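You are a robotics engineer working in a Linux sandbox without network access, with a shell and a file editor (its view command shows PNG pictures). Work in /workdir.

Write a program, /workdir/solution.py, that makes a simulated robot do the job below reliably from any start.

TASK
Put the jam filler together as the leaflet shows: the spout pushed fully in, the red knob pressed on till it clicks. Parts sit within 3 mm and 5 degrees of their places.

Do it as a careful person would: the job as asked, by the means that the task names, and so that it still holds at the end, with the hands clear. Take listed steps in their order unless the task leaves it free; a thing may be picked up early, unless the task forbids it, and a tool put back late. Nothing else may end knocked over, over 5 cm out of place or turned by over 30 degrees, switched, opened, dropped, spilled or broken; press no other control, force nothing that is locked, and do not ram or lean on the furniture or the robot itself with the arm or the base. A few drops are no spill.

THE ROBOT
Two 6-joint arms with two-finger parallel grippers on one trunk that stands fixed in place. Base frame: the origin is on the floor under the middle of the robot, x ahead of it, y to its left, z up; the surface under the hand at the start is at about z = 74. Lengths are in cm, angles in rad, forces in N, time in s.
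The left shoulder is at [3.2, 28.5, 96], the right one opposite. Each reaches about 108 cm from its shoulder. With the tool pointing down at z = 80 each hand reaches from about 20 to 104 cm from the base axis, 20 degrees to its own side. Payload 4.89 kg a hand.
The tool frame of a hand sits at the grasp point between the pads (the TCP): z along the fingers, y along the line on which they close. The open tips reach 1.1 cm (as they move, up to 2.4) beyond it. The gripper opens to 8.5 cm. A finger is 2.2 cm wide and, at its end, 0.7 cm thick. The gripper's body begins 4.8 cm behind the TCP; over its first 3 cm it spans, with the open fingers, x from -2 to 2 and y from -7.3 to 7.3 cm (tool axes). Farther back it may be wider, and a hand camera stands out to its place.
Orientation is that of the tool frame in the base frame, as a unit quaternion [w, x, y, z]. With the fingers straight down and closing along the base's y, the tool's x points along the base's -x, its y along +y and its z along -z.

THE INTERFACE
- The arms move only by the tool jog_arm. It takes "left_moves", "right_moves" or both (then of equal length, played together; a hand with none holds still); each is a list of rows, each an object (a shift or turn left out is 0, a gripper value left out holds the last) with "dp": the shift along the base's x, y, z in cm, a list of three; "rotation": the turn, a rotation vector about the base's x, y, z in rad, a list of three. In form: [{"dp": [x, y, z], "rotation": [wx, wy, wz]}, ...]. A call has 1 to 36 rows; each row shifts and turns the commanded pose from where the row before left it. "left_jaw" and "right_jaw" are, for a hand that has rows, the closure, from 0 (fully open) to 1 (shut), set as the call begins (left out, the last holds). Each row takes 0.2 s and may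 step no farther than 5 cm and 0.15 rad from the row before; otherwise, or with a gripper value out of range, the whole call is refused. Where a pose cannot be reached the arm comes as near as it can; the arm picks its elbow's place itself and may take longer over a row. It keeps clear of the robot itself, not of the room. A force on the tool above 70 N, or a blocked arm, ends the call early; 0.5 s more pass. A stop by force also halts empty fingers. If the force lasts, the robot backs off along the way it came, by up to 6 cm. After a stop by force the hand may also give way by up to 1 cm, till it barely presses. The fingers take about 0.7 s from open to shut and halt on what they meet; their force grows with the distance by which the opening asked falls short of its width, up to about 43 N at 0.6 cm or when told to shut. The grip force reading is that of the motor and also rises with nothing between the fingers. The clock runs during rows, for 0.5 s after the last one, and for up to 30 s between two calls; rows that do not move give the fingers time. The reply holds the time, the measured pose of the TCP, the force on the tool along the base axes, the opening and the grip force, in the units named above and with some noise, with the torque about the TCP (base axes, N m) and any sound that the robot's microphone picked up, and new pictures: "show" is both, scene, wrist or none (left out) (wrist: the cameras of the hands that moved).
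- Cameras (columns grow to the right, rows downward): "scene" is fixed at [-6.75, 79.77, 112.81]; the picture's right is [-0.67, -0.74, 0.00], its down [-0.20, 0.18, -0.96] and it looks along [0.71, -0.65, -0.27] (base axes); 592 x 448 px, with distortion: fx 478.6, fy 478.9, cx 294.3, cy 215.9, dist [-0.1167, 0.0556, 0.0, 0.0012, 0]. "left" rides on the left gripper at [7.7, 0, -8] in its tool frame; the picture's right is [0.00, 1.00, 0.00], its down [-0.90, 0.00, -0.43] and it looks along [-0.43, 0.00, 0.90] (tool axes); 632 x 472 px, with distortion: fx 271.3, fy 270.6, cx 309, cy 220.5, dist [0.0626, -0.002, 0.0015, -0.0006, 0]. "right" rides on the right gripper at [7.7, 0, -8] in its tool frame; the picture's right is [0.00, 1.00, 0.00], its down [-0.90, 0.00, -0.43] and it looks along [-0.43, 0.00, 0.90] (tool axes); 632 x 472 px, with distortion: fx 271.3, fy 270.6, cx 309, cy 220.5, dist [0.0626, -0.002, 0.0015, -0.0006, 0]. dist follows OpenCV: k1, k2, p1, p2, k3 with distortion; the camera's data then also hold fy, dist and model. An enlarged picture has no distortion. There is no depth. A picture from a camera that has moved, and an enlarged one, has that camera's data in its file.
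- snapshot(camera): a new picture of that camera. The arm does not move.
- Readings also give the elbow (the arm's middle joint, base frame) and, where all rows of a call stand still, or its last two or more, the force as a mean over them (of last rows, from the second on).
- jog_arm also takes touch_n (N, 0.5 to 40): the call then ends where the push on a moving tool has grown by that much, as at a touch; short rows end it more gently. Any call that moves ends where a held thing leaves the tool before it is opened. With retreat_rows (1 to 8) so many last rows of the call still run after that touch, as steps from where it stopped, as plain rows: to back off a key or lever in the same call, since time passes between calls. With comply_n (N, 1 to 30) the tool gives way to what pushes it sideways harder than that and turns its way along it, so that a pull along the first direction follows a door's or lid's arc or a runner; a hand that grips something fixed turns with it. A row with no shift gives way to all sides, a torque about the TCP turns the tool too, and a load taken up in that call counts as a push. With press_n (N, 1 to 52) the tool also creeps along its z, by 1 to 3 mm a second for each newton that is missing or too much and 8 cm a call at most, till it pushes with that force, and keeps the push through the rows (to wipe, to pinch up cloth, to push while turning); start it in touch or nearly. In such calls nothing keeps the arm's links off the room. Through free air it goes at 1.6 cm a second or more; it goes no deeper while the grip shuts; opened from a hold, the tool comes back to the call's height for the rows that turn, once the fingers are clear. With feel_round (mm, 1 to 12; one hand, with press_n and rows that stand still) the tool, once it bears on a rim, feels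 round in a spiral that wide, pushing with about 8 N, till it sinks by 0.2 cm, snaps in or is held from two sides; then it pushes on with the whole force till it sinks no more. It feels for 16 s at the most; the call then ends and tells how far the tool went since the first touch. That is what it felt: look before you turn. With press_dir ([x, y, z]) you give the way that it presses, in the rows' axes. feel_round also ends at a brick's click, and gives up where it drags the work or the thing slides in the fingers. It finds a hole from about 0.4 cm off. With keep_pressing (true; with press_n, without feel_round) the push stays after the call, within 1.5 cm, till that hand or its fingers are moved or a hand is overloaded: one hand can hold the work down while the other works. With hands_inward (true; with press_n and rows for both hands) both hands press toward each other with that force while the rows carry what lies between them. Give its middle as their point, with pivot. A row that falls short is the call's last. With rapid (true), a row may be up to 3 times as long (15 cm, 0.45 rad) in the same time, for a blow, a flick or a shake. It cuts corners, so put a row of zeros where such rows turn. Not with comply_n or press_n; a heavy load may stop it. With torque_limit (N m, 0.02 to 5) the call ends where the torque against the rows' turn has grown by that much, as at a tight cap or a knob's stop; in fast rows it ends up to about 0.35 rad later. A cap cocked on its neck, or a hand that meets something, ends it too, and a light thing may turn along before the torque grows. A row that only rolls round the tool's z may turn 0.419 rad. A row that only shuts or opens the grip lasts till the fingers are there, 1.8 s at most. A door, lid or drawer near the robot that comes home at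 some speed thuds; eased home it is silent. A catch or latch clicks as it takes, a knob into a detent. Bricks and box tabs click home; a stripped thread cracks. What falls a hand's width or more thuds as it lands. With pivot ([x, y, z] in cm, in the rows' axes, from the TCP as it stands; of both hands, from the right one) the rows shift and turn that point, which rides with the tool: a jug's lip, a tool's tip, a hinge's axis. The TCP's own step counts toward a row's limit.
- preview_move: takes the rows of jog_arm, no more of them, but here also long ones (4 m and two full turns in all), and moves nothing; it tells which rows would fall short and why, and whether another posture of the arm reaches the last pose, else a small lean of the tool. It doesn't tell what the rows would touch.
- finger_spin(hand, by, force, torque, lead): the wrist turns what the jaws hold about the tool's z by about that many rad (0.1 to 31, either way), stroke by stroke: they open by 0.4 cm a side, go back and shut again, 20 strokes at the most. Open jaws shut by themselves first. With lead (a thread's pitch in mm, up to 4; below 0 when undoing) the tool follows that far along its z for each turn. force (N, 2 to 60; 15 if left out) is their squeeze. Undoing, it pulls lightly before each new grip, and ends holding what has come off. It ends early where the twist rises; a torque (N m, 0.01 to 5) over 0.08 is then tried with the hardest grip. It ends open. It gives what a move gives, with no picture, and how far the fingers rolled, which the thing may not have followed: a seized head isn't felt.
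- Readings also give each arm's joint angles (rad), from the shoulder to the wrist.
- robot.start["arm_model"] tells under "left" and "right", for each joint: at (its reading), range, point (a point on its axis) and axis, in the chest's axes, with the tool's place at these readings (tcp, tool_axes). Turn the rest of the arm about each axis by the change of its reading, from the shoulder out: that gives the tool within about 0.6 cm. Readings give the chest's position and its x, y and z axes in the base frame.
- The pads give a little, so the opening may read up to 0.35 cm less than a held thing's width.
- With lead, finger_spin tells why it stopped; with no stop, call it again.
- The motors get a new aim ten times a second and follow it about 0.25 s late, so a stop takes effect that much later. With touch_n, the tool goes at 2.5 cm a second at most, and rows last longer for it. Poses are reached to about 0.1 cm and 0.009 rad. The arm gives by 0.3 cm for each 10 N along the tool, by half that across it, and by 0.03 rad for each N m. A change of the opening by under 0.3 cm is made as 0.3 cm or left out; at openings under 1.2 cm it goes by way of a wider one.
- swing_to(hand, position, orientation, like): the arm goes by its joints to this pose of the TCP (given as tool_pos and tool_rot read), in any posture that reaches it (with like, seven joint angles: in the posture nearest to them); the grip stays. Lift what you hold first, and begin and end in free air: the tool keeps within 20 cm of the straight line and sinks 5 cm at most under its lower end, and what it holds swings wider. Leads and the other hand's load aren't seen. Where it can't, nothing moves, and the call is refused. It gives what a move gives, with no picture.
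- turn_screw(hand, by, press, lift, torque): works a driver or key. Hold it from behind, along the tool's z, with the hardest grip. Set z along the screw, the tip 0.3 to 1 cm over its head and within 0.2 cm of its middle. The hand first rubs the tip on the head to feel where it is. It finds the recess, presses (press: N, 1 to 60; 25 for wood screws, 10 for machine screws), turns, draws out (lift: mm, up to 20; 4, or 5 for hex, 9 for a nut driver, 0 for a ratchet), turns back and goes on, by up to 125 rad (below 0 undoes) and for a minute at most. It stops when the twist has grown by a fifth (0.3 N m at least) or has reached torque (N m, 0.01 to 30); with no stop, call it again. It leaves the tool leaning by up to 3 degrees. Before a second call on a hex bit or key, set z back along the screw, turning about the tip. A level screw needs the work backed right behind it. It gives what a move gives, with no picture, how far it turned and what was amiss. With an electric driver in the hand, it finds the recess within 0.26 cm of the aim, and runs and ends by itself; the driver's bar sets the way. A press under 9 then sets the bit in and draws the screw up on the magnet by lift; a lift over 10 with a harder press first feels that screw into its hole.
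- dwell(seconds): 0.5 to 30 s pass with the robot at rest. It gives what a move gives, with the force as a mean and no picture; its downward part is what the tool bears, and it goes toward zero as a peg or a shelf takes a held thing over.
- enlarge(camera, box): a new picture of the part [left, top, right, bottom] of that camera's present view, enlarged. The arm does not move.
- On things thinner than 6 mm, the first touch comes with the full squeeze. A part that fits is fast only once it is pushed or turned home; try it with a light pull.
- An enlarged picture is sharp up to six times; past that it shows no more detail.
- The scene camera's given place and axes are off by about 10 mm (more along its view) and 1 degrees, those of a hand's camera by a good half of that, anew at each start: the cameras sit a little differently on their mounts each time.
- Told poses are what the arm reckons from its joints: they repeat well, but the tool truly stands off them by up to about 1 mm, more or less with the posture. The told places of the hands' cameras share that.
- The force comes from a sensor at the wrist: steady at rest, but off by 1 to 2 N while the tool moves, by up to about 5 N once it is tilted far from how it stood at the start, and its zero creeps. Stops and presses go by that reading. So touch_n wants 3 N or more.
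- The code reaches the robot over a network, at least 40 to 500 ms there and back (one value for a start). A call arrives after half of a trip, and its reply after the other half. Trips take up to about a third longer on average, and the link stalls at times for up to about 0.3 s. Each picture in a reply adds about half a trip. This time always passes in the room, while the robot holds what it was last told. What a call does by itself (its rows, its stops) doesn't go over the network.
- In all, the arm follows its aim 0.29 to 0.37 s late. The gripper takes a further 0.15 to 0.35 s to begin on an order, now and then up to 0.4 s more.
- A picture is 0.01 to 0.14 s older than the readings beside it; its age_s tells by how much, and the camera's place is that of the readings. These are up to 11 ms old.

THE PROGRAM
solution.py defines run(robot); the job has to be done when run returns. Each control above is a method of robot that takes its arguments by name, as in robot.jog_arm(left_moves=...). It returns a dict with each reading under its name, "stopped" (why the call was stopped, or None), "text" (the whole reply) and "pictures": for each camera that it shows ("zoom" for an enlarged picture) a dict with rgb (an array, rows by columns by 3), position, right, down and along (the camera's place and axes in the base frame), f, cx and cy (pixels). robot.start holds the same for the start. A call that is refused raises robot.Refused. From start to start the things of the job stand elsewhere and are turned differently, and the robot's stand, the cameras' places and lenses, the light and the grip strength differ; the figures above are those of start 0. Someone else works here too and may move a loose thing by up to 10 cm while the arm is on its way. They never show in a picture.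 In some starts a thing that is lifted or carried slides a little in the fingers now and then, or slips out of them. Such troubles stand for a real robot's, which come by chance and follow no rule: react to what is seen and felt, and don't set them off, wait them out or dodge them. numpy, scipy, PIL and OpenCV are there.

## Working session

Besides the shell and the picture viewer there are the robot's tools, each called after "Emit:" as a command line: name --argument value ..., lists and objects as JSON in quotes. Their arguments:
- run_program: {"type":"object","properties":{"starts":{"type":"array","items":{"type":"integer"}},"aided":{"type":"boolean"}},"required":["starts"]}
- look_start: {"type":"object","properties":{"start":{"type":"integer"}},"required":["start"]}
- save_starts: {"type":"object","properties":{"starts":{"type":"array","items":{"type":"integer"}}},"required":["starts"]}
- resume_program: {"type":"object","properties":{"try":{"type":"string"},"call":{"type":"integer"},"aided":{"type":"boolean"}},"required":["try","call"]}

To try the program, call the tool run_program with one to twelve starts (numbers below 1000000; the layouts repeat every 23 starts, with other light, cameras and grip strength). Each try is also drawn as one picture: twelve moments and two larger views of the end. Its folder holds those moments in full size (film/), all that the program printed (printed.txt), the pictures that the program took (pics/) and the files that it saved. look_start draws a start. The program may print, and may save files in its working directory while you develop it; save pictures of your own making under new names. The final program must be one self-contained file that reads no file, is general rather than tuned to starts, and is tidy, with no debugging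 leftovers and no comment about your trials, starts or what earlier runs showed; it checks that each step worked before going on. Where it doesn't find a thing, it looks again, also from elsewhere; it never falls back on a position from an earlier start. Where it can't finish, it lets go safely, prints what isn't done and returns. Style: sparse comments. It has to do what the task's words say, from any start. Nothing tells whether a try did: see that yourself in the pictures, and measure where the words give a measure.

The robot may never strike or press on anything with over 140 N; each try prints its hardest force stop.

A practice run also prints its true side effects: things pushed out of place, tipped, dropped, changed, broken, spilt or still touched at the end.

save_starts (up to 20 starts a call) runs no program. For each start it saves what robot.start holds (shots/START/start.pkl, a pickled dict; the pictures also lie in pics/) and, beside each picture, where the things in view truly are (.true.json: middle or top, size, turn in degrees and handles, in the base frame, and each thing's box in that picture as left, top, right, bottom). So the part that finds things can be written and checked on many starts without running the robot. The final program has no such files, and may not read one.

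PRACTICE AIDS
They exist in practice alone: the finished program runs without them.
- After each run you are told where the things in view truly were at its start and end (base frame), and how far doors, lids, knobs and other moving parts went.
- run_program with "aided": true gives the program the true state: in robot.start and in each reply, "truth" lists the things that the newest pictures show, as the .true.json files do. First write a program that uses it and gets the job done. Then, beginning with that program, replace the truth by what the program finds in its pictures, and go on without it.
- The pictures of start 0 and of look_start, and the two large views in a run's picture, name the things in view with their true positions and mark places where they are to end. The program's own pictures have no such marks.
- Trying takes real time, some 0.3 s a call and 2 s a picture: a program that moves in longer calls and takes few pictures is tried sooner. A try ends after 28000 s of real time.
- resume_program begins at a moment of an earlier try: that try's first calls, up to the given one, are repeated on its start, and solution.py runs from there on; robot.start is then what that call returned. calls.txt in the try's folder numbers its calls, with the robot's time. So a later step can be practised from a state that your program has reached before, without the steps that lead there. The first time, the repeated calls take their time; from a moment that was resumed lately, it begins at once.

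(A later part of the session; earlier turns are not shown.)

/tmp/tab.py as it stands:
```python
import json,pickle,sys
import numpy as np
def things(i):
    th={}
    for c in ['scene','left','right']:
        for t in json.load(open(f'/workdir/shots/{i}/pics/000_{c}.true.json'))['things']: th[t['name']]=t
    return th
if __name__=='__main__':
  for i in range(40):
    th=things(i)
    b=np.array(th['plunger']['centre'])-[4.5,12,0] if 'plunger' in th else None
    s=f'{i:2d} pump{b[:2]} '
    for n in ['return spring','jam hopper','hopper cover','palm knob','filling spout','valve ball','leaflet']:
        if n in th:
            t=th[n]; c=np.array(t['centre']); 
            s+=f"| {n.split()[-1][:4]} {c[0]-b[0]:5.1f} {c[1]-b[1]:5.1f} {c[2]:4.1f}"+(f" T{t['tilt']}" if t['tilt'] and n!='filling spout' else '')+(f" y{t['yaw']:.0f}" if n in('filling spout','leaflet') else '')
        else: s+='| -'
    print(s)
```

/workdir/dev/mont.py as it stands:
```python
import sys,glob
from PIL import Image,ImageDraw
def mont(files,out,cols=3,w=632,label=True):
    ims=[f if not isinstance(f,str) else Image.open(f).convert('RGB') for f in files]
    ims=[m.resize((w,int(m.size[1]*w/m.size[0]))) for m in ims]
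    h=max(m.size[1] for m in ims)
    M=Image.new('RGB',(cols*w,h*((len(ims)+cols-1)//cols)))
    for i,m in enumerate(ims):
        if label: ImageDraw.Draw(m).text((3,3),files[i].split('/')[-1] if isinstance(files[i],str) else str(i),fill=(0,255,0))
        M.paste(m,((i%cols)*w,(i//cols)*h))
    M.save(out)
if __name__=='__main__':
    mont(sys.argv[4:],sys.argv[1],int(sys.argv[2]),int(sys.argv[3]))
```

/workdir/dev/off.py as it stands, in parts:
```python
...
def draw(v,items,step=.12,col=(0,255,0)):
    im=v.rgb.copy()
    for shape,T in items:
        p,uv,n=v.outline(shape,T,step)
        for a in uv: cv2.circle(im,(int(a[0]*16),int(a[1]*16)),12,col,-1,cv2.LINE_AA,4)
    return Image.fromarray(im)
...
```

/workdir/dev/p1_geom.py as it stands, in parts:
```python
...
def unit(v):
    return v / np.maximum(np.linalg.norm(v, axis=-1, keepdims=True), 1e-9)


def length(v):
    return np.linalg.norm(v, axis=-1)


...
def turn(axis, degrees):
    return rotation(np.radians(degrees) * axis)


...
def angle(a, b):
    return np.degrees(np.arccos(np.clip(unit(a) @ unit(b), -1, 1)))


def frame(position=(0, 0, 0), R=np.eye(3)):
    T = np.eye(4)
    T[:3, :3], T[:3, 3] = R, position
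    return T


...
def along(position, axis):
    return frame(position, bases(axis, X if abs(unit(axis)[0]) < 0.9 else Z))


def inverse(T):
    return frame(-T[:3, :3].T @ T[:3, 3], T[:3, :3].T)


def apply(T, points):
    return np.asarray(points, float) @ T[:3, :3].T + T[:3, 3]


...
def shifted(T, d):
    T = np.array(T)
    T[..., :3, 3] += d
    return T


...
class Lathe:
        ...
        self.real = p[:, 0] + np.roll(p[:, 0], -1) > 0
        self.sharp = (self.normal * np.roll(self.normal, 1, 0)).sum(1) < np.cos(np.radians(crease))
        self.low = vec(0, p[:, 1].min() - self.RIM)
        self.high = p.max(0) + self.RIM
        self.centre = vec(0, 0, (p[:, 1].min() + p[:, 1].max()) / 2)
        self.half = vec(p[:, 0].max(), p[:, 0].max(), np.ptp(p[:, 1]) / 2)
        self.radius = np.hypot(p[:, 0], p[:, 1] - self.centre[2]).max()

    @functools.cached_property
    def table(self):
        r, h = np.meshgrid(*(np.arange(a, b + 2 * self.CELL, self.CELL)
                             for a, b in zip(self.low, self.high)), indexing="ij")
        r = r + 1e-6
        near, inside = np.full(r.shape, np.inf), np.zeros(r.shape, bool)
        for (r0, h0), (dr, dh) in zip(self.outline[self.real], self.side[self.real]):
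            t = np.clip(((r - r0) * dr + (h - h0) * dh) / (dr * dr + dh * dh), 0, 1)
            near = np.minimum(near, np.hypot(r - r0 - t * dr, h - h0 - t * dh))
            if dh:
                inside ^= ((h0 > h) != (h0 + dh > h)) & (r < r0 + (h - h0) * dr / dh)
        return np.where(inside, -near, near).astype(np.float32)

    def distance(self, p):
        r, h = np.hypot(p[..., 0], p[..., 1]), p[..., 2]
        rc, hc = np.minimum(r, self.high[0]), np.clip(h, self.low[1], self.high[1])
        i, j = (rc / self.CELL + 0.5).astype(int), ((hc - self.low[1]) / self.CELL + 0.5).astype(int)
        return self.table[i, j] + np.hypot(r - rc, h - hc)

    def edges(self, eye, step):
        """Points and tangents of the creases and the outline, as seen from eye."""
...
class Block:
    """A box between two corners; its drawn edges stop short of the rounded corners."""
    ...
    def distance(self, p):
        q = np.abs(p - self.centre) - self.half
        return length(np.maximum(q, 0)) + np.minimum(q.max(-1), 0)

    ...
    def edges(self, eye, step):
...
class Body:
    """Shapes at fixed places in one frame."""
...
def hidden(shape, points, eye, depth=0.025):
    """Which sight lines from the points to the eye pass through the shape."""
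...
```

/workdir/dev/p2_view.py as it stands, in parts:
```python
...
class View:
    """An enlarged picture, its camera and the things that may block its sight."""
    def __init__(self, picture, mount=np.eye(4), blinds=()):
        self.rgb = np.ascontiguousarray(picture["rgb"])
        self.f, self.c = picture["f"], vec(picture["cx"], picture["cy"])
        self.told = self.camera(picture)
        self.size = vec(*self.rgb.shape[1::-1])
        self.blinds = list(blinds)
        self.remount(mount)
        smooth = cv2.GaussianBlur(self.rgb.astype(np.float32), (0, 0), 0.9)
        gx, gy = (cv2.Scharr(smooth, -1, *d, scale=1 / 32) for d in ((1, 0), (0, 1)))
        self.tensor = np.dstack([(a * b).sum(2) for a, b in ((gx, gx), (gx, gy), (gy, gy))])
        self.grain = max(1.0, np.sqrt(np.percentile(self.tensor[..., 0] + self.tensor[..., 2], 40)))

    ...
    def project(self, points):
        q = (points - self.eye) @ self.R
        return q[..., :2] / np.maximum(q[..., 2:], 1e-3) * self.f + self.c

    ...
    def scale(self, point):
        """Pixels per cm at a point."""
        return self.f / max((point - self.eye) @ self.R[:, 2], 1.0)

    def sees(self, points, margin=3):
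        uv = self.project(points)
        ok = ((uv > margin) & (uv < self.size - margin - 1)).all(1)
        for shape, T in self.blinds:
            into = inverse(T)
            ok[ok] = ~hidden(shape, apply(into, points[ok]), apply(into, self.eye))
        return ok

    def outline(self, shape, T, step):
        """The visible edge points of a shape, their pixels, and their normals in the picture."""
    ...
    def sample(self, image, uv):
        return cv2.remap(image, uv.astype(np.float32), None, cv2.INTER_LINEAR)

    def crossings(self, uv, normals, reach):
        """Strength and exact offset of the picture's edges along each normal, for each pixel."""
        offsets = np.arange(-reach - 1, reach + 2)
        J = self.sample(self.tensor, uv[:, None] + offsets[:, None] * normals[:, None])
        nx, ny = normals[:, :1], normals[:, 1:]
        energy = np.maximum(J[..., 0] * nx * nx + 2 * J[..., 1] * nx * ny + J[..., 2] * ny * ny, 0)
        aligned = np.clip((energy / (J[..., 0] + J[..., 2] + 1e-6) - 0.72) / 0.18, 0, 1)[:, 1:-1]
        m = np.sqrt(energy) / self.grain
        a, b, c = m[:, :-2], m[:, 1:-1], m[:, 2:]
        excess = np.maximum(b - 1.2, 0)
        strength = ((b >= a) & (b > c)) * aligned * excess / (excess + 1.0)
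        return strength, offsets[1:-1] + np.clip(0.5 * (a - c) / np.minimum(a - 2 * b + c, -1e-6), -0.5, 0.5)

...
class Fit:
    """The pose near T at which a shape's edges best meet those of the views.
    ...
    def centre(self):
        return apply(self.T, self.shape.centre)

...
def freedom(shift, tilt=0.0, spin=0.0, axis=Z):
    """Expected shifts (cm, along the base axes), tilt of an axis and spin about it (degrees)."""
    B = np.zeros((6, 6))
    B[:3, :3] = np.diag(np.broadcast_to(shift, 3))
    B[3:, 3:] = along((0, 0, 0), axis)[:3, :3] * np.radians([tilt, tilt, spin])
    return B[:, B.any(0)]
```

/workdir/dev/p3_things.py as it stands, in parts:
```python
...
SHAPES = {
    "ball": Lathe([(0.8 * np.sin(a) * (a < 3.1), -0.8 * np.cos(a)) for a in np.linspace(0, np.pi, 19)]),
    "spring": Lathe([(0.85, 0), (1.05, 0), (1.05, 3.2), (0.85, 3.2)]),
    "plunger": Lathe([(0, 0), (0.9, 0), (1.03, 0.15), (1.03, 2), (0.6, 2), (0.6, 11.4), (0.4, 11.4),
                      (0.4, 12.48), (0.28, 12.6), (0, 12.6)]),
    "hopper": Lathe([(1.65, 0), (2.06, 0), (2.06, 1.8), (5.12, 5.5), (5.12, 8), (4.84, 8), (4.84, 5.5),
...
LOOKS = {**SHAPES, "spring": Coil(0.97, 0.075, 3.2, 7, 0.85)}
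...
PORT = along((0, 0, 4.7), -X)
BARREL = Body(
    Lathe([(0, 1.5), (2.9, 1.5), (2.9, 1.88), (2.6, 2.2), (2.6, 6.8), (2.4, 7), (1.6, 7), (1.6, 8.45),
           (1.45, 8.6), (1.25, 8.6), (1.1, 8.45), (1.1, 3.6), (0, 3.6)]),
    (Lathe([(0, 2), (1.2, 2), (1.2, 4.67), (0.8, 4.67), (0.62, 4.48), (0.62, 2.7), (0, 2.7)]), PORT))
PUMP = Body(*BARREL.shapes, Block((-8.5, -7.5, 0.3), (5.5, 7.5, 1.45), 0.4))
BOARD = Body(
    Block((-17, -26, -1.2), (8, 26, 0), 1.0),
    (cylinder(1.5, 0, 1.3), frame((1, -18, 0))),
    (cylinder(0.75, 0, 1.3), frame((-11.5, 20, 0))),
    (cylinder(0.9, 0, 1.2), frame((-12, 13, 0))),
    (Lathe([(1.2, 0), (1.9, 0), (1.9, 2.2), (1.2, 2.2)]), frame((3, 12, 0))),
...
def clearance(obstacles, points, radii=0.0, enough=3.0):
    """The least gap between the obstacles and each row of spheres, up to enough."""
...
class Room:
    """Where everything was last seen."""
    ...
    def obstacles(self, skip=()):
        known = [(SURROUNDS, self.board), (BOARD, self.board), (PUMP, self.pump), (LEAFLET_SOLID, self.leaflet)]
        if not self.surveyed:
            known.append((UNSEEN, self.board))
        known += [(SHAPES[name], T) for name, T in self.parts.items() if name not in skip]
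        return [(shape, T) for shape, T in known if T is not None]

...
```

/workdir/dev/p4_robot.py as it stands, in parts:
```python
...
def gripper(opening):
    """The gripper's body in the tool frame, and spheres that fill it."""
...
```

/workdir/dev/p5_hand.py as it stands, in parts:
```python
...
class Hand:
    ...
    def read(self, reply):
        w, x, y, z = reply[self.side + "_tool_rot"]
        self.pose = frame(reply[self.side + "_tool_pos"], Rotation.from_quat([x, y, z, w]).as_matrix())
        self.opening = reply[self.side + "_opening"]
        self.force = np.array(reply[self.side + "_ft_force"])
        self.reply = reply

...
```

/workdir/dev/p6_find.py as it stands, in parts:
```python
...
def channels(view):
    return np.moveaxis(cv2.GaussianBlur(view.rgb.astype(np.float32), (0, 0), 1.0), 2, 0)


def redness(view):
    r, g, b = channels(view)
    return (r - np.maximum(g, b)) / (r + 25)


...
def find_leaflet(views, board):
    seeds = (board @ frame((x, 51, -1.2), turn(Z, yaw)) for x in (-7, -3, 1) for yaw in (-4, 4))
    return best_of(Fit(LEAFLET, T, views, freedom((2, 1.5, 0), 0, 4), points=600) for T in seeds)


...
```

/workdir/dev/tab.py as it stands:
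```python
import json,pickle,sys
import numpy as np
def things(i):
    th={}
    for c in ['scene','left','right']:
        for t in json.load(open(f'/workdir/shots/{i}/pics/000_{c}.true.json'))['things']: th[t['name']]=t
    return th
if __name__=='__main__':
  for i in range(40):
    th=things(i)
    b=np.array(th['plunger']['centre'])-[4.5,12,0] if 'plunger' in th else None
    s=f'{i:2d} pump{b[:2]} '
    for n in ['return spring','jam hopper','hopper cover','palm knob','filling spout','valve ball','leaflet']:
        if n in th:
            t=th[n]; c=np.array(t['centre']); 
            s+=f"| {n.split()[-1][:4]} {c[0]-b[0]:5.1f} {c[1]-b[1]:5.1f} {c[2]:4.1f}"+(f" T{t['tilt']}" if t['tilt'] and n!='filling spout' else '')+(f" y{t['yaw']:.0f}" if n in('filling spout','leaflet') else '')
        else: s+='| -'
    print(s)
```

View /tmp/a.png

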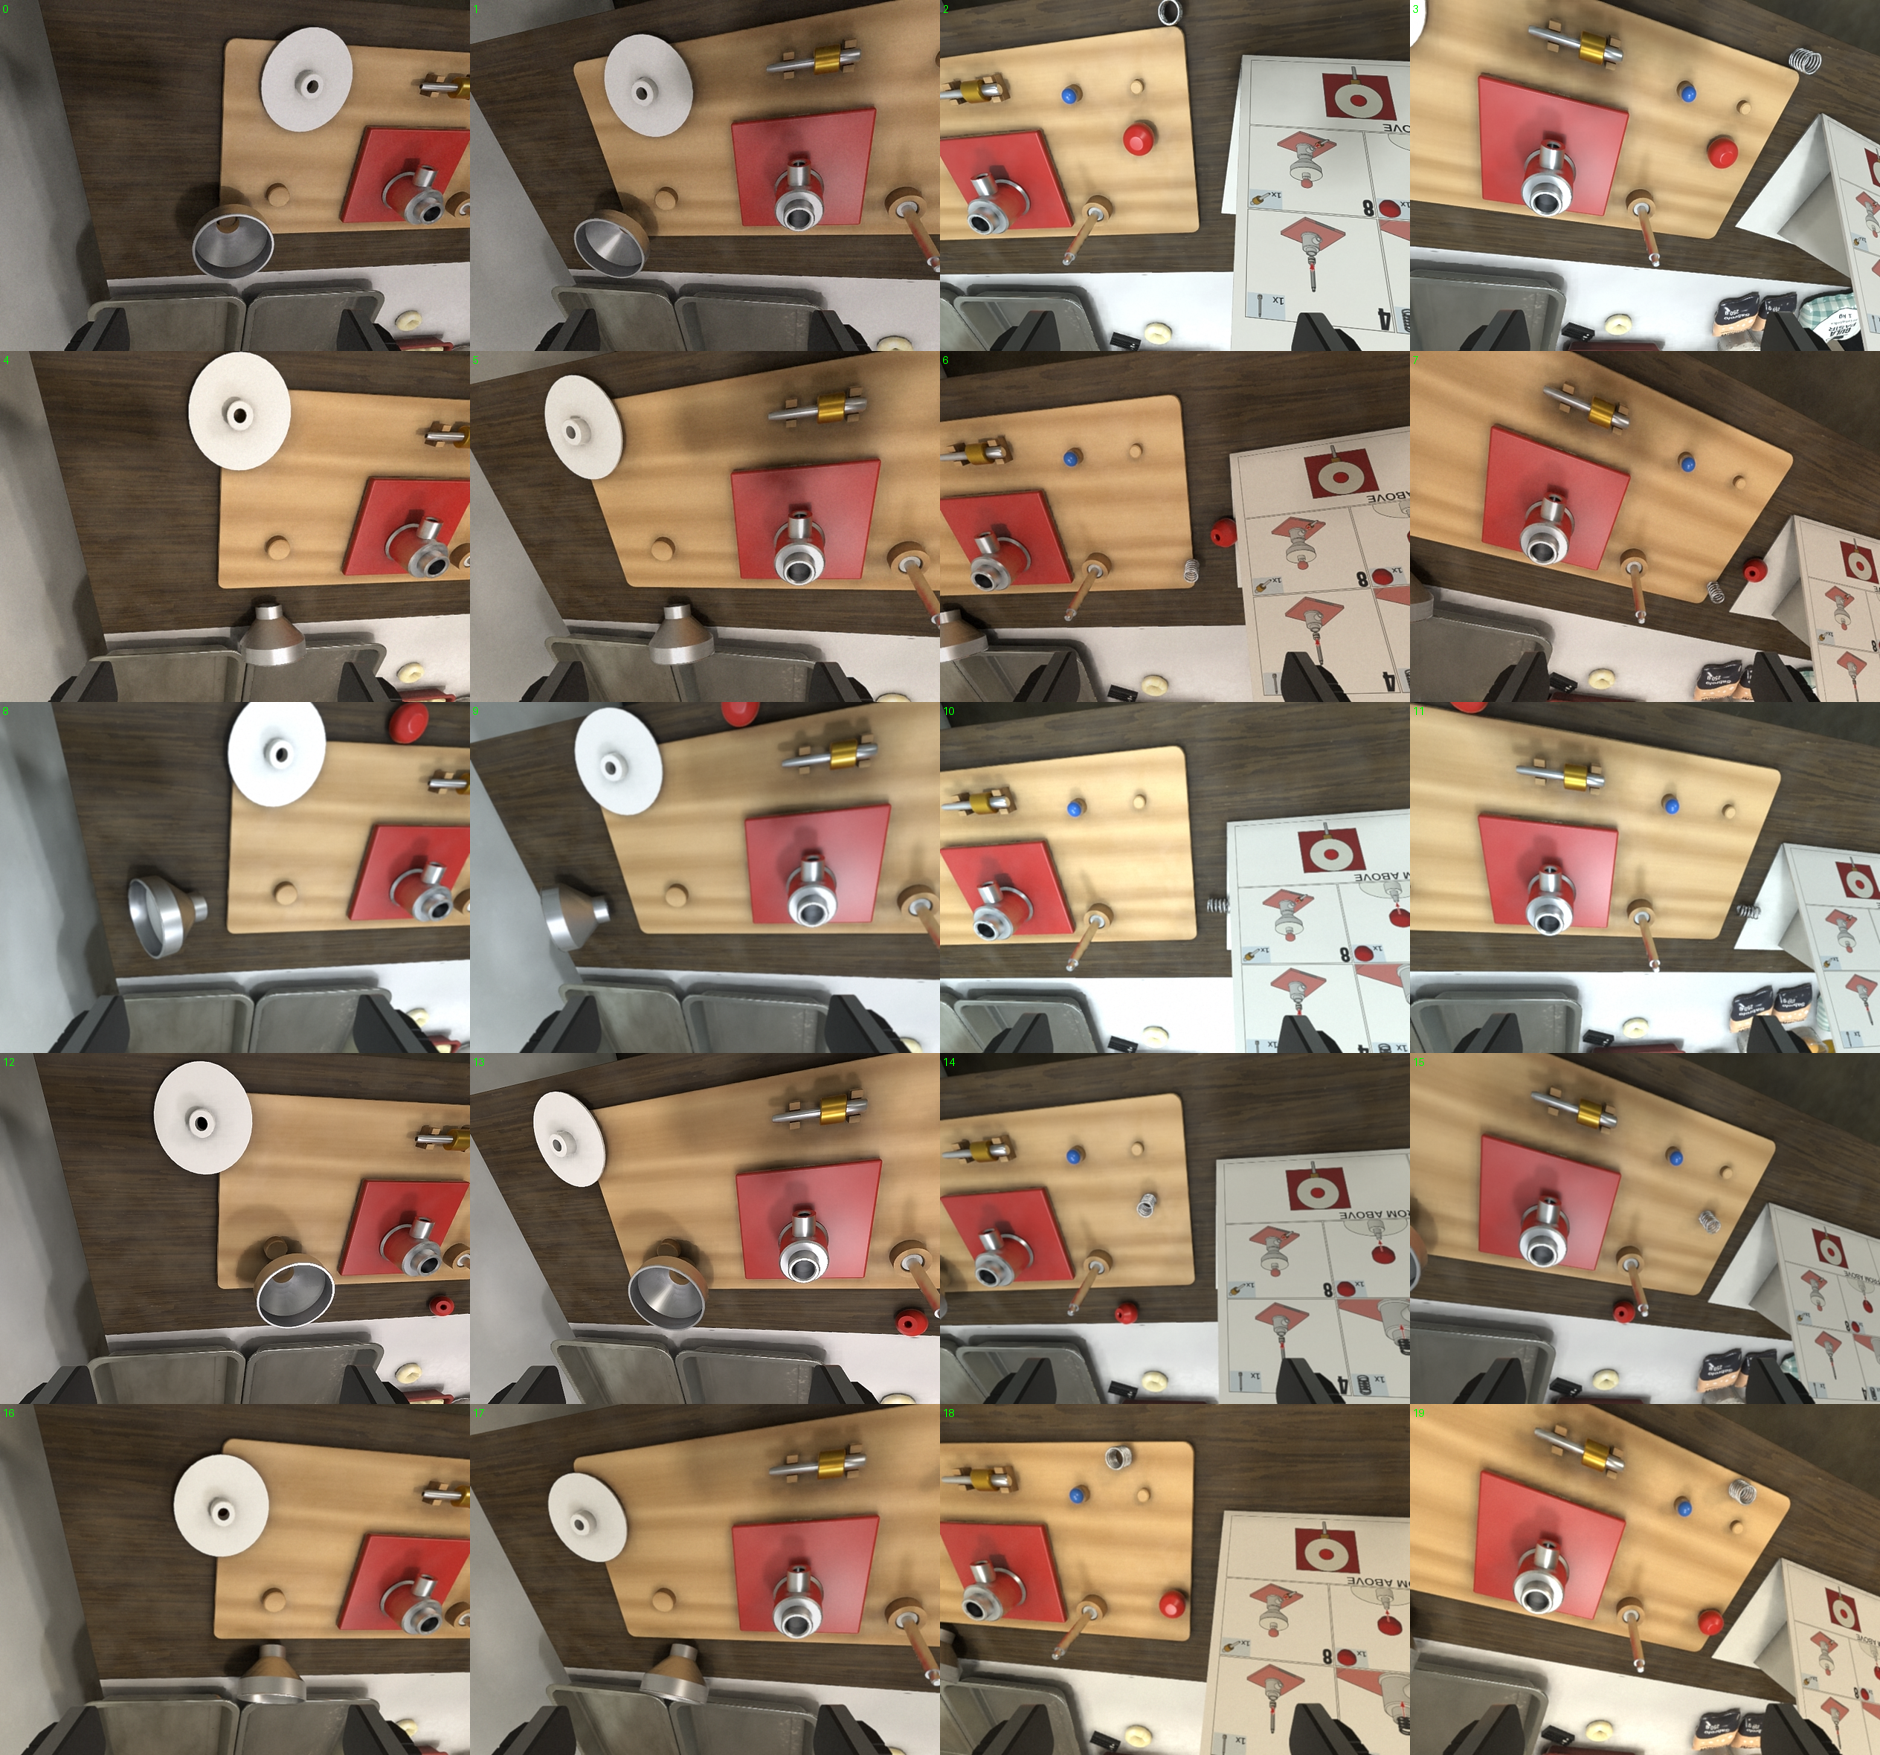

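```bash
cd /workdir; cat >> dev/p6_find.py <<'E'


def tint(name, view):
    """How well each pixel has the part's colour, from 0 to 1."""
    r, g, b = channels(view)
    high, low = np.maximum(np.maximum(r, g), b), np.minimum(np.minimum(r, g), b)
    if name == "ball":
        return np.clip(((b - r) / (b + 15) - 0.15) / 0.15, 0, 1)
    if name == "knob":
        return np.clip((redness(view) - 0.25) / 0.15, 0, 1)
    if name == "spout":
        return np.clip(((g - b) / (g + 10) - 0.42) / 0.12, 0, 1)
    if name == "cover":
        return np.clip((0.36 - (high - low) / (high + 1)) / 0.1, 0, 1) * np.clip(low / 50 - 1, 0, 1)
    return np.ones_like(r)


def resting(name, tilt, yaw):
    """The pose of a part that lies on the plane z = 0 with its middle over the origin."""
    shape, R = SHAPES[name], turn(Z, yaw) @ turn(Y, tilt)
    r, h = shape.outline.T
    height = (r * np.sin(np.radians(tilt)) - (h - shape.centre[2]) * R[2, 2]).max()
    return frame(Z * height - R @ shape.centre, R)


def footings(room, name, step, near=None, within=0.0):
    """A grid of places on the table, the board and the pump's plate where a part might rest."""
    spots = np.stack(np.meshgrid(np.arange(-22, 22, step), np.arange(-44, 40, step), 0), -1).reshape(-1, 3)
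    spots = apply(room.board, spots)
    if near is not None:
        spots = spots[length((spots - near)[:, :2]) < within]
    off_board = BOARD.shapes[0][0].distance(apply(inverse(room.board), spots) - 0.1 * Z)
    off_plate = PLATE.distance(apply(inverse(room.pump), spots) + Z)
    overhang = 0.45 * SHAPES[name].half[0]
    return np.vstack([spots[off_board > 0] - 1.2 * Z, spots[(off_board < overhang) & (off_plate > 0)],
                      spots[off_plate < overhang] + 1.5 * Z])


def match(shape, T, spots, view, field):
    """How well the picture's edges run as the shape's would, for T shifted to each spot."""
    middle = spots.mean(0)
    eye = apply(inverse(shifted(T, middle)), view.eye)
    points, tangents = shape.edges(eye, getattr(shape, "spacing", shape.radius) / 5)
    keep = ~hidden(shape, points, eye)
    points, tangents = apply(T, points[keep]), tangents[keep] @ T[:3, :3].T
    dx, dy = unit(view.project(points + middle + 0.01 * tangents) - view.project(points + middle)).T
    q = ((spots - view.eye) @ view.R).astype(np.float32)[:, None] + (points @ view.R).astype(np.float32)
    found = view.sample(field, q[..., :2] * (np.float32(view.f) / q[..., 2:]) + view.c.astype(np.float32))
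    return (found[..., 0] @ (dy * dy - dx * dx) - found[..., 1] @ (2 * dx * dy)) / len(points)


def search(name, views, room, near=None, within=0.0, tilts=None, count=6):
    """Fits of a part at the most promising places and resting poses, best first."""
    shape, blinds = SHAPES[name], room.blinds(skip=(name,))
    step = min(0.6, 0.13 * shape.radius + 0.08)
    spots = footings(room, name, step, near, within)
    middles = spots + Z * shape.half.min()
    spots = spots[clearance(room.obstacles(skip=(name,)), middles[:, None]) > 0.45 * shape.half.min()]
    middles = spots + Z * shape.half.min()
    seen, colour, fields = [], [], []
    for view in views:
        view.others = blinds
        size = view.scale(spots.mean(0))
        shade = cv2.GaussianBlur(tint(name, view), (0, 0), min(0.4 * shape.half.min() * size, 12))
        colour.append(view.sample(shade, view.project(middles)[:, None])[:, 0] if len(spots) < 32000 else None)
        seen.append(view.sees(middles))
        fields.append(view.directions(0.55 * step * size))
    return spots, seen, colour, fields
E
sed -i '/^def search(name/,$d' dev/p6_find.py
cat >> dev/p6_find.py <<'E'
def search(name, views, room, near=None, within=0.0, tilts=None, count=6):
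    """Fits of a part at its most promising places and resting poses, best first."""
    shape = SHAPES[name]
    step, lift = min(0.6, 0.12 * shape.radius + 0.1), Z * shape.half.min()
    spots = footings(room, name, step, near, within)
    spots = spots[clearance(room.obstacles(skip=(name,)), (spots + lift)[:, None]) > 0.45 * lift[2]]
    seen, colour, fields = np.zeros((len(views), len(spots)), bool), np.zeros(len(spots)), []
    for view, sees in zip(views, seen):
        view.screens = room.blinds(skip=(name,))
        sees[:] = view.sees(spots + lift)
        size = view.scale(spots[sees].mean(0)) if sees.any() else 10
        fields.append(view.directions(0.55 * step * size))
        shade = tint(name, view) if name != "spring" else np.minimum(view.busy * 2.5, 1)
        shade = cv2.blur(shade, (int(1 + (3 if name == "spout" else 1.2) * lift[2] * size),) * 2)
        column, row = view.project(spots[sees] + lift).astype(int).T
        colour[sees] += shade[row, column]
    colour /= np.maximum(seen.sum(0), 1)
    keep = colour > (0.15 if name == "spout" else 0.45)
    spots, seen, colour = spots[keep], seen[:, keep], colour[keep]
    tiles = np.unique(np.floor((spots[:, :2] - (0 if near is None else near[:2] - 7)) / 14), axis=0, return_inverse=True)[1]
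    poses = [resting(name, tilt, yaw) for tilt in tilts or RESTS[name] for yaw in
             np.arange(0, 180 if name == "spring" else 360, 15 if shape.radius > 4 else 30)[:None if tilt % 180 else 1]]
    merit = np.zeros((len(poses), len(spots)))
    for tile, (view, sees, field) in itertools.product(np.unique(tiles), zip(views, seen, fields)):
        some = np.flatnonzero((tiles.ravel() == tile) & sees)
        for T, row in zip(poses, merit) if len(some) else ():
            row[some] += match(LOOKS[name], T, spots[some], view, field)
    merit *= (1 + colour) / (seen.sum(0) + 0.7)
    axes, fits = np.array([T[:3, 2] for T in poses]), []
    while len(fits) < count and merit.size and merit.max() > 0:
        i, j = np.unravel_index(merit.argmax(), merit.shape)
        fits.append(refit(name, shifted(poses[i], spots[j]), views, room, 0.4, 7))
        close = length(spots - spots[j]) < 1 + 0.2 * shape.radius
        merit[:, close] *= 0.8
        merit[np.ix_(axes @ axes[i] > 0.85, close)] = 0
    return sorted(fits, key=lambda fit: -fit.score)


def refit(name, T, views, room, shift, tilt, rise=None, search=True):
    for view in views:
        view.screens = room.blinds(skip=(name,))
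    spin = 90 * (name == "spring")
    leeway = freedom((shift, shift, shift if rise is None else rise), tilt * (name != "ball"), spin, T[:3, 2])
    return Fit(LOOKS[name], T, views, leeway, search)
E
python3 - <<'E'
p='/workdir/dev/p2_view.py'; s=open(p).read()
s=s.replace("        self.blinds = list(blinds)\n","        self.blinds, self.screens = list(blinds), []\n")
s=s.replace("for shape, T in self.blinds:","for shape, T in self.blinds + self.screens:")
s=s.replace('''    def crossings(self''','''    @functools.cached_property
    def busy(self):
        """How clearly each pixel lies on an edge, from 0 to 1."""
        excess = np.maximum(np.sqrt(self.tensor[..., 0] + self.tensor[..., 2]) / self.grain - 1.8, 0)
        return excess / (excess + 2)

    def directions(self, blur):
        """The edges' normals as double-angle vectors, blurred."""
        xx, xy, yy = np.moveaxis(self.tensor, 2, 0)
        field = np.dstack([xx - yy, 2 * xy]) * (self.busy / (xx + yy + 1e-6))[..., None]
        return cv2.GaussianBlur(field, (0, 0), blur) * np.hypot(blur, 2)

    def crossings(self''')
open(p,'w').write(s)
p='/workdir/dev/p3_things.py'; s=open(p).read()
s=s.replace("PUMP = Body(*BARREL.shapes, Block((-8.5, -7.5, 0.3), (5.5, 7.5, 1.45), 0.4))","PLATE = Block((-8.5, -7.5, 0.3), (5.5, 7.5, 1.45), 0.4)\nPUMP = Body(*BARREL.shapes, PLATE)")
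s=s.replace("SKINS = ",'''RESTS = {"ball": (0,), "spring": (0, 90), "plunger": (88, 0), "hopper": (0, 61, 38, 180), "cover": (0, 160),
         "knob": (0, 137, 90, 180), "spout": (90,)}
SKINS = ''')
s=s.replace("STAND = ",'''HOLDERS = {"ball": frame((-12, 13, 1.8)), "plunger": frame((3, 12, 0)), "spout": along((-13.5, 5.3, 2), -Y)}
SEATS = {"ball": frame(3.6 * Z), "spring": frame(3.6 * Z), "plunger": frame(6.8 * Z), "hopper": frame(7 * Z),
         "cover": frame(14.3 * Z), "knob": frame(18.2 * Z), "spout": PORT @ frame(2.9 * Z)}
STAND = ''')
open(p,'w').write(s)
E
cat >> dev/off.py <<'E'
NAMES={'ball':'valve ball','spring':'return spring','plunger':'plunger','hopper':'jam hopper','cover':'hopper cover','knob':'palm knob','spout':'filling spout'}
def load_survey(d):
    log,truth,O,pump,mounts=pickle.load(open(d+'/log.pkl','rb'))
    V=lambda p:View(p,mounts[p['hand']],[(gripper(8.5)[0],p['tool'])])
    room=Room(); room.board=room.pump=pump; room.surveyed=True
    return room,truth,[V(p) for p in log if p['tag']=='survey'],[V(p) for p in log if p['tag']=='start']
E
cat > dev/s1.py <<'E'
exec(open('/workdir/dev/off.py').read())
import time
ims=[]
for d in sys.argv[1:]:
    room,truth,vs,sv=load_survey(d); t0=time.time()
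    g=find_leaflet(vs[2:]+sv[:1],room.board); room.leaflet=g.T
    out=f"{d[-7:]} leaf {g.score:.2f}"
    if 'leaflet' in truth: out+=str(np.round((g.T[:3,3]-truth['leaflet']['centre'])[:2],1))
    for n in ('ball','plunger','spout','cover','knob','hopper','spring'):
        t0=time.time()
        fits=[refit(n,room.board@HOLDERS[n],vs,room,.2,2)] if n in HOLDERS else search(n,vs,room)
        if not fits: out+=f' | {n} NONE'; continue
        f=fits[0]; room.parts[n]=f.T; t=truth[NAMES[n]]
        e=length(f.centre-t['centre']); de=angle(f.T[:3,2],Z)-t['tilt']
        if n=='spring' and abs(de)>90: de=180-angle(f.T[:3,2],Z)-t['tilt']
        wrong=max([x.score for x in fits if length(x.centre-t['centre'])>2.5],default=0)
        out+=f" | {n[:3]} {f.score:.2f}"+(f"/{wrong:.2f}" if n not in HOLDERS else '')+f" e{e:.1f} {de:.0f}d"+(f" {time.time()-t0:.0f}s" if n not in HOLDERS else '')+(' BAD' if e>.6 or abs(de)>12 else '')
    print(out,flush=True)
    for v in vs: v.screens=[]; ims.append(draw(v,[(LOOKS[n],T) for n,T in room.parts.items()],.4))
mont(ims[:20],'/tmp/a.png',4,470)
E
export OMP_NUM_THREADS=1; (python3 dev/s1.py runs/017_* > /tmp/o1 2>&1 &) ; python3 dev/s1.py runs/018_start5* runs/018_start6[01236] > /tmp/o2 2>&1; cat /tmp/o1 /tmp/o2
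```

```text
_start1 leaf 0.55[ 0.1 -0.1] | bal 0.69 e0.1 0d | plu 0.50 e0.1 1d | spo 0.29 e0.1 2d | cov 0.73/0.12 e0.2 0d 9s | kno 0.75/0.14 e0.1 1d 10s | hop 0.61/0.33 e0.2 0d 25s | spr 0.24/0.24 e41.1 1d 11s BAD
start10 leaf 0.62[-0.1 -0. ] | bal 0.75 e0.0 0d | plu 0.58 e0.0 0d | spo 0.26 e0.1 2d | cov 0.66/0.12 e0.0 -1d 8s | kno 0.61/0.15 e0.1 2d 10s | hop 0.63/0.50 e0.0 0d 22s | spr 0.14/0.06 e0.2 6d 13s
_start3 leaf 0.68[ 0.2 -0.1] | bal 0.75 e0.2 0d | plu 0.39 e0.2 0d | spo 0.23 e0.2 -1d | cov 0.76/0.09 e0.1 0d 11s | kno 0.75/0.40 e0.2 3d 13s | hop 0.64/0.51 e0.1 0d 21s | spr 0.17/0.17 e46.8 -87d 10s BAD
_start6 leaf 0.62[0.1 0.1] | bal 0.71 e0.1 0d | plu 0.49 e0.1 1d | spo 0.27 e0.3 1d | cov 0.69/0.10 e0.1 0d 8s | kno 0.71/0.13 e0.1 83d 9s BAD | hop 0.66/0.31 e0.1 0d 21s | spr 0.40/0.14 e0.1 8d 9s
_start7 leaf 0.64[ 0.1 -0.1] | bal 0.74 e0.1 0d | plu 0.57 e0.1 0d | spo 0.31 e0.1 2d | cov 0.74/0.08 e0.1 0d 7s | kno 0.88/0.14 e0.2 1d 9s | hop 0.70/0.25 e0.1 0d 23s | spr 0.19/0.12 e0.3 2d 11s
_start8 leaf 0.66[ 0.1 -0.1] | bal 0.69 e0.1 0d | plu 0.53 e0.2 0d | spo 0.28 e0.1 1d | cov 0.73/0.09 e0.1 0d 10s | kno 0.62/0.11 e0.1 2d 12s | hop 0.47/0.47 e25.0 -13d 26s BAD | spr 0.17/0.10 e0.2 2d 13s
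start57 leaf 0.66[-0.  -0.1] | bal 0.65 e0.1 0d | plu 0.53 e0.1 0d | spo 0.28 e0.2 1d | cov 0.76/0.13 e0.1 -1d 8s | kno 0.69/0.29 e0.1 3d 12s | hop 0.73/0.38 e0.1 0d 24s | spr 0.09/0.09 e20.9 82d 13s BAD
start58 leaf 0.65[ 0.  -0.2] | bal 0.77 e0.2 0d | plu 0.55 e0.2 0d | spo 0.25 e0.2 2d | cov 0.75/0.11 e0.0 -1d 8s | kno 0.62/0.11 e0.2 -129d 10s BAD | hop 0.44/0.44 e15.2 -13d 22s BAD | spr 0.23/0.23 e53.6 3d 12s BAD
start59 leaf 0.61[-0.   0.1] | bal 0.67 e0.1 0d | plu 0.44 e0.1 1d | spo 0.20 e0.2 2d | cov 0.73/0.15 e0.0 -1d 12s | kno 0.68/0.09 e0.1 4d 11s | hop 0.60/0.38 e0.1 0d 21s | spr 0.74/0.74 e43.9 3d 10s BAD
start60 leaf 0.60[-0.1  0.1] | bal 0.71 e0.1 0d | plu 0.54 e0.1 0d | spo 0.23 e0.1 0d | cov 0.77/0.09 e0.1 0d 11s | kno 0.72/0.33 e0.1 0d 8s | hop 0.65/0.53 e0.1 0d 21s | spr 0.18/0.08 e0.1 5d 8s
start61 leaf 0.60[-0.  -0.1] | bal 0.70 e0.1 0d | plu 0.48 e0.1 0d | spo 0.28 e0.1 1d | cov 0.74/0.10 e0.1 0d 10s | kno 0.75/0.08 e0.1 9d 10s | hop 0.38/0.38 e30.0 -11d 23s BAD | spr 0.20/0.20 e53.8 -76d 10s BAD
start62 leaf 0.63[ 0.1 -0.1] | bal 0.70 e0.1 0d | plu 0.56 e0.1 0d | spo 0.30 e0.0 1d | cov 0.75/0.08 e0.1 -0d 10s | kno 0.53/0.34 e0.0 -131d 12s BAD | hop 0.73/0.37 e0.1 0d 22s | spr 0.09/0.09 e17.7 84d 11s BAD
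start63 leaf 0.63[-0. -0.] | bal 0.66 e0.1 0d | plu 0.52 e0.1 1d | spo 0.24 e0.2 0d | cov 0.79/0.08 e0.1 0d 7s | kno 0.64/0.38 e0.2 -130d 8s BAD | hop 0.40/0.40 e16.9 -12d 22s BAD | spr 0.37/0.37 e33.5 4d 9s BAD
start66 leaf 0.64[-0.  0.] | bal 0.70 e0.1 0d | plu 0.56 e0.1 0d | spo 0.31 e0.1 2d | cov 0.77/0.10 e0.1 0d 8s | kno 0.68/0.11 e0.1 2d 9s | hop 0.35/0.35 e14.5 5d 18s BAD | spr 0.22/0.22 e44.3 3d 9s BAD
```

```bash
cd /workdir; export OMP_NUM_THREADS=1; cat > dev/s2.py <<'E'
exec(open('/workdir/dev/off.py').read())
import time
ims=[]; n=sys.argv[1]
for d in sys.argv[2:]:
    room,truth,vs,sv=load_survey(d)
    room.leaflet=find_leaflet(vs[2:]+sv[:1],room.board).T
    for k in HOLDERS: room.parts[k]=room.board@HOLDERS[k]
    for k in ('cover','knob','hopper'):
        if k==n: break
        room.parts[k]=along(truth[NAMES[k]]['centre']-SHAPES[k].centre,Z)
    t0=time.time(); fits=search(n,vs,room); t=truth[NAMES[n]]
    print(d[-7:],round(time.time()-t0),'true',np.round(t['centre']-room.board[:3,3],1),t['tilt'])
    for f in fits: print('    ',np.round(f.centre-room.board[:3,3],1),np.round(f.T[:3,2],2),round(f.score,2),np.round(f.scores,2),f.count,round(getattr(f,'merit',0),2))
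    for v in vs:
        v.screens=[]; im=np.array(draw(v,[(LOOKS[n],f.T) for f in fits[:2]],.4)); 
        if v.sees(np.array([t['centre']]))[0] or n!='hopper': ims.append(Image.fromarray(im))
mont(ims[:12],'/tmp/a.png',4,470)
E
python3 dev/s2.py hopper runs/017_start8 runs/018_start58 runs/018_start61 runs/018_start66
```

```text
_start8 22 true [  2.3 -32.5   2.6] 61
     [ 8.5 -2.1  2. ] [ 0.74 -0.    0.67] 0.49 [0.36 0.34 0.59 0.63] 477 0
     [ 8.7 -8.3  1.7] [ 0.74 -0.    0.67] 0.46 [0.35 0.24 0.6  0.6 ] 491 0
     [ 6.4 -4.1  4.2] [ 0.74 -0.    0.67] 0.42 [0.25 0.23 0.58 0.58] 508 0
     [ 8.2 -4.6  3.1] [ 0.73 -0.01  0.68] 0.32 [-0.04  0.44  0.48  0.43] 550 0
     [ 7.7 -5.6  3.7] [ 0.73 -0.01  0.68] 0.29 [-0.05  0.38  0.41  0.42] 554 0
     [  9.6 -10.6   2.1] [0.61 0.03 0.79] 0.19 [0.13 0.18 0.23 0.24] 522 0
start58 20 true [ 14.4 -17.8   2.5] 61
     [ 6.5 -0.4  4. ] [ 0.74 -0.    0.67] 0.44 [ 0.57  0.62  0.45 -0.05] 466 0
     [ 5.9 -3.7  4.6] [ 0.74 -0.    0.67] 0.36 [ 0.52  0.54  0.31 -0.09] 490 0
     [ 9.  -3.6  3.7] [ 0.71 -0.01  0.7 ] 0.28 [0.17 0.52 0.31 0.04] 530 0
     [ 8.9 -1.5  3.7] [ 0.71 -0.02  0.71] 0.26 [0.1  0.37 0.38 0.17] 540 0
     [11.3 -6.5  2.3] [ 0.75 -0.01  0.67] 0.24 [0.17 0.36 0.2  0.22] 391 0
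     [11.2 -3.3  2.4] [ 0.75 -0.    0.66] 0.23 [0.22 0.34 0.18 0.18] 390 0
start61 20 true [  2.6 -33.5   2.5] 60
     [ 8.8 -8.   1.8] [0.75 0.   0.66] 0.38 [0.56 0.54 0.22 0.05] 451 0
     [ 8.1 -6.4  2.6] [0.76 0.   0.65] 0.35 [ 0.58  0.55  0.12 -0.05] 451 0
     [  9.  -10.8   2.6] [ 0.75 -0.01  0.66] 0.28 [ 0.5   0.31 -0.07  0.21] 418 0
     [ 9.5 -6.5  1.5] [0.7  0.01 0.72] 0.21 [0.22 0.22 0.26 0.13] 523 0
     [ 8.9 -2.1  2.8] [0.75 0.01 0.66] 0.17 [ 0.15  0.29 -0.03  0.22] 426 0
     [ 5.9 -4.6  5.2] [0.76 0.   0.65] 0.17 [ 0.44  0.4  -0.11 -0.19] 386 0
start66 22 true [ 12.2 -17.2   3.2] 38
     [ 7.4 -3.9  3. ] [0.74 0.   0.67] 0.4 [0.5  0.56 0.14 0.35] 496 0
     [12.5 -2.7  3.2] [ 0.68 -0.01  0.73] 0.33 [0.19 0.43 0.39 0.33] 512 0
     [9.6 0.1 4.6] [ 0.82 -0.01  0.57] 0.26 [0.22 0.34 0.19 0.28] 400 0
     [11.1 -6.8  2.8] [ 0.74 -0.01  0.68] 0.25 [0.17 0.4  0.07 0.38] 392 0
     [11.  -3.8  2.8] [ 0.74 -0.01  0.67] 0.24 [0.21 0.36 0.11 0.31] 395 0
     [ 9.5 -1.9  4.7] [ 0.82 -0.    0.57] 0.23 [0.18 0.27 0.21 0.26] 395 0
```

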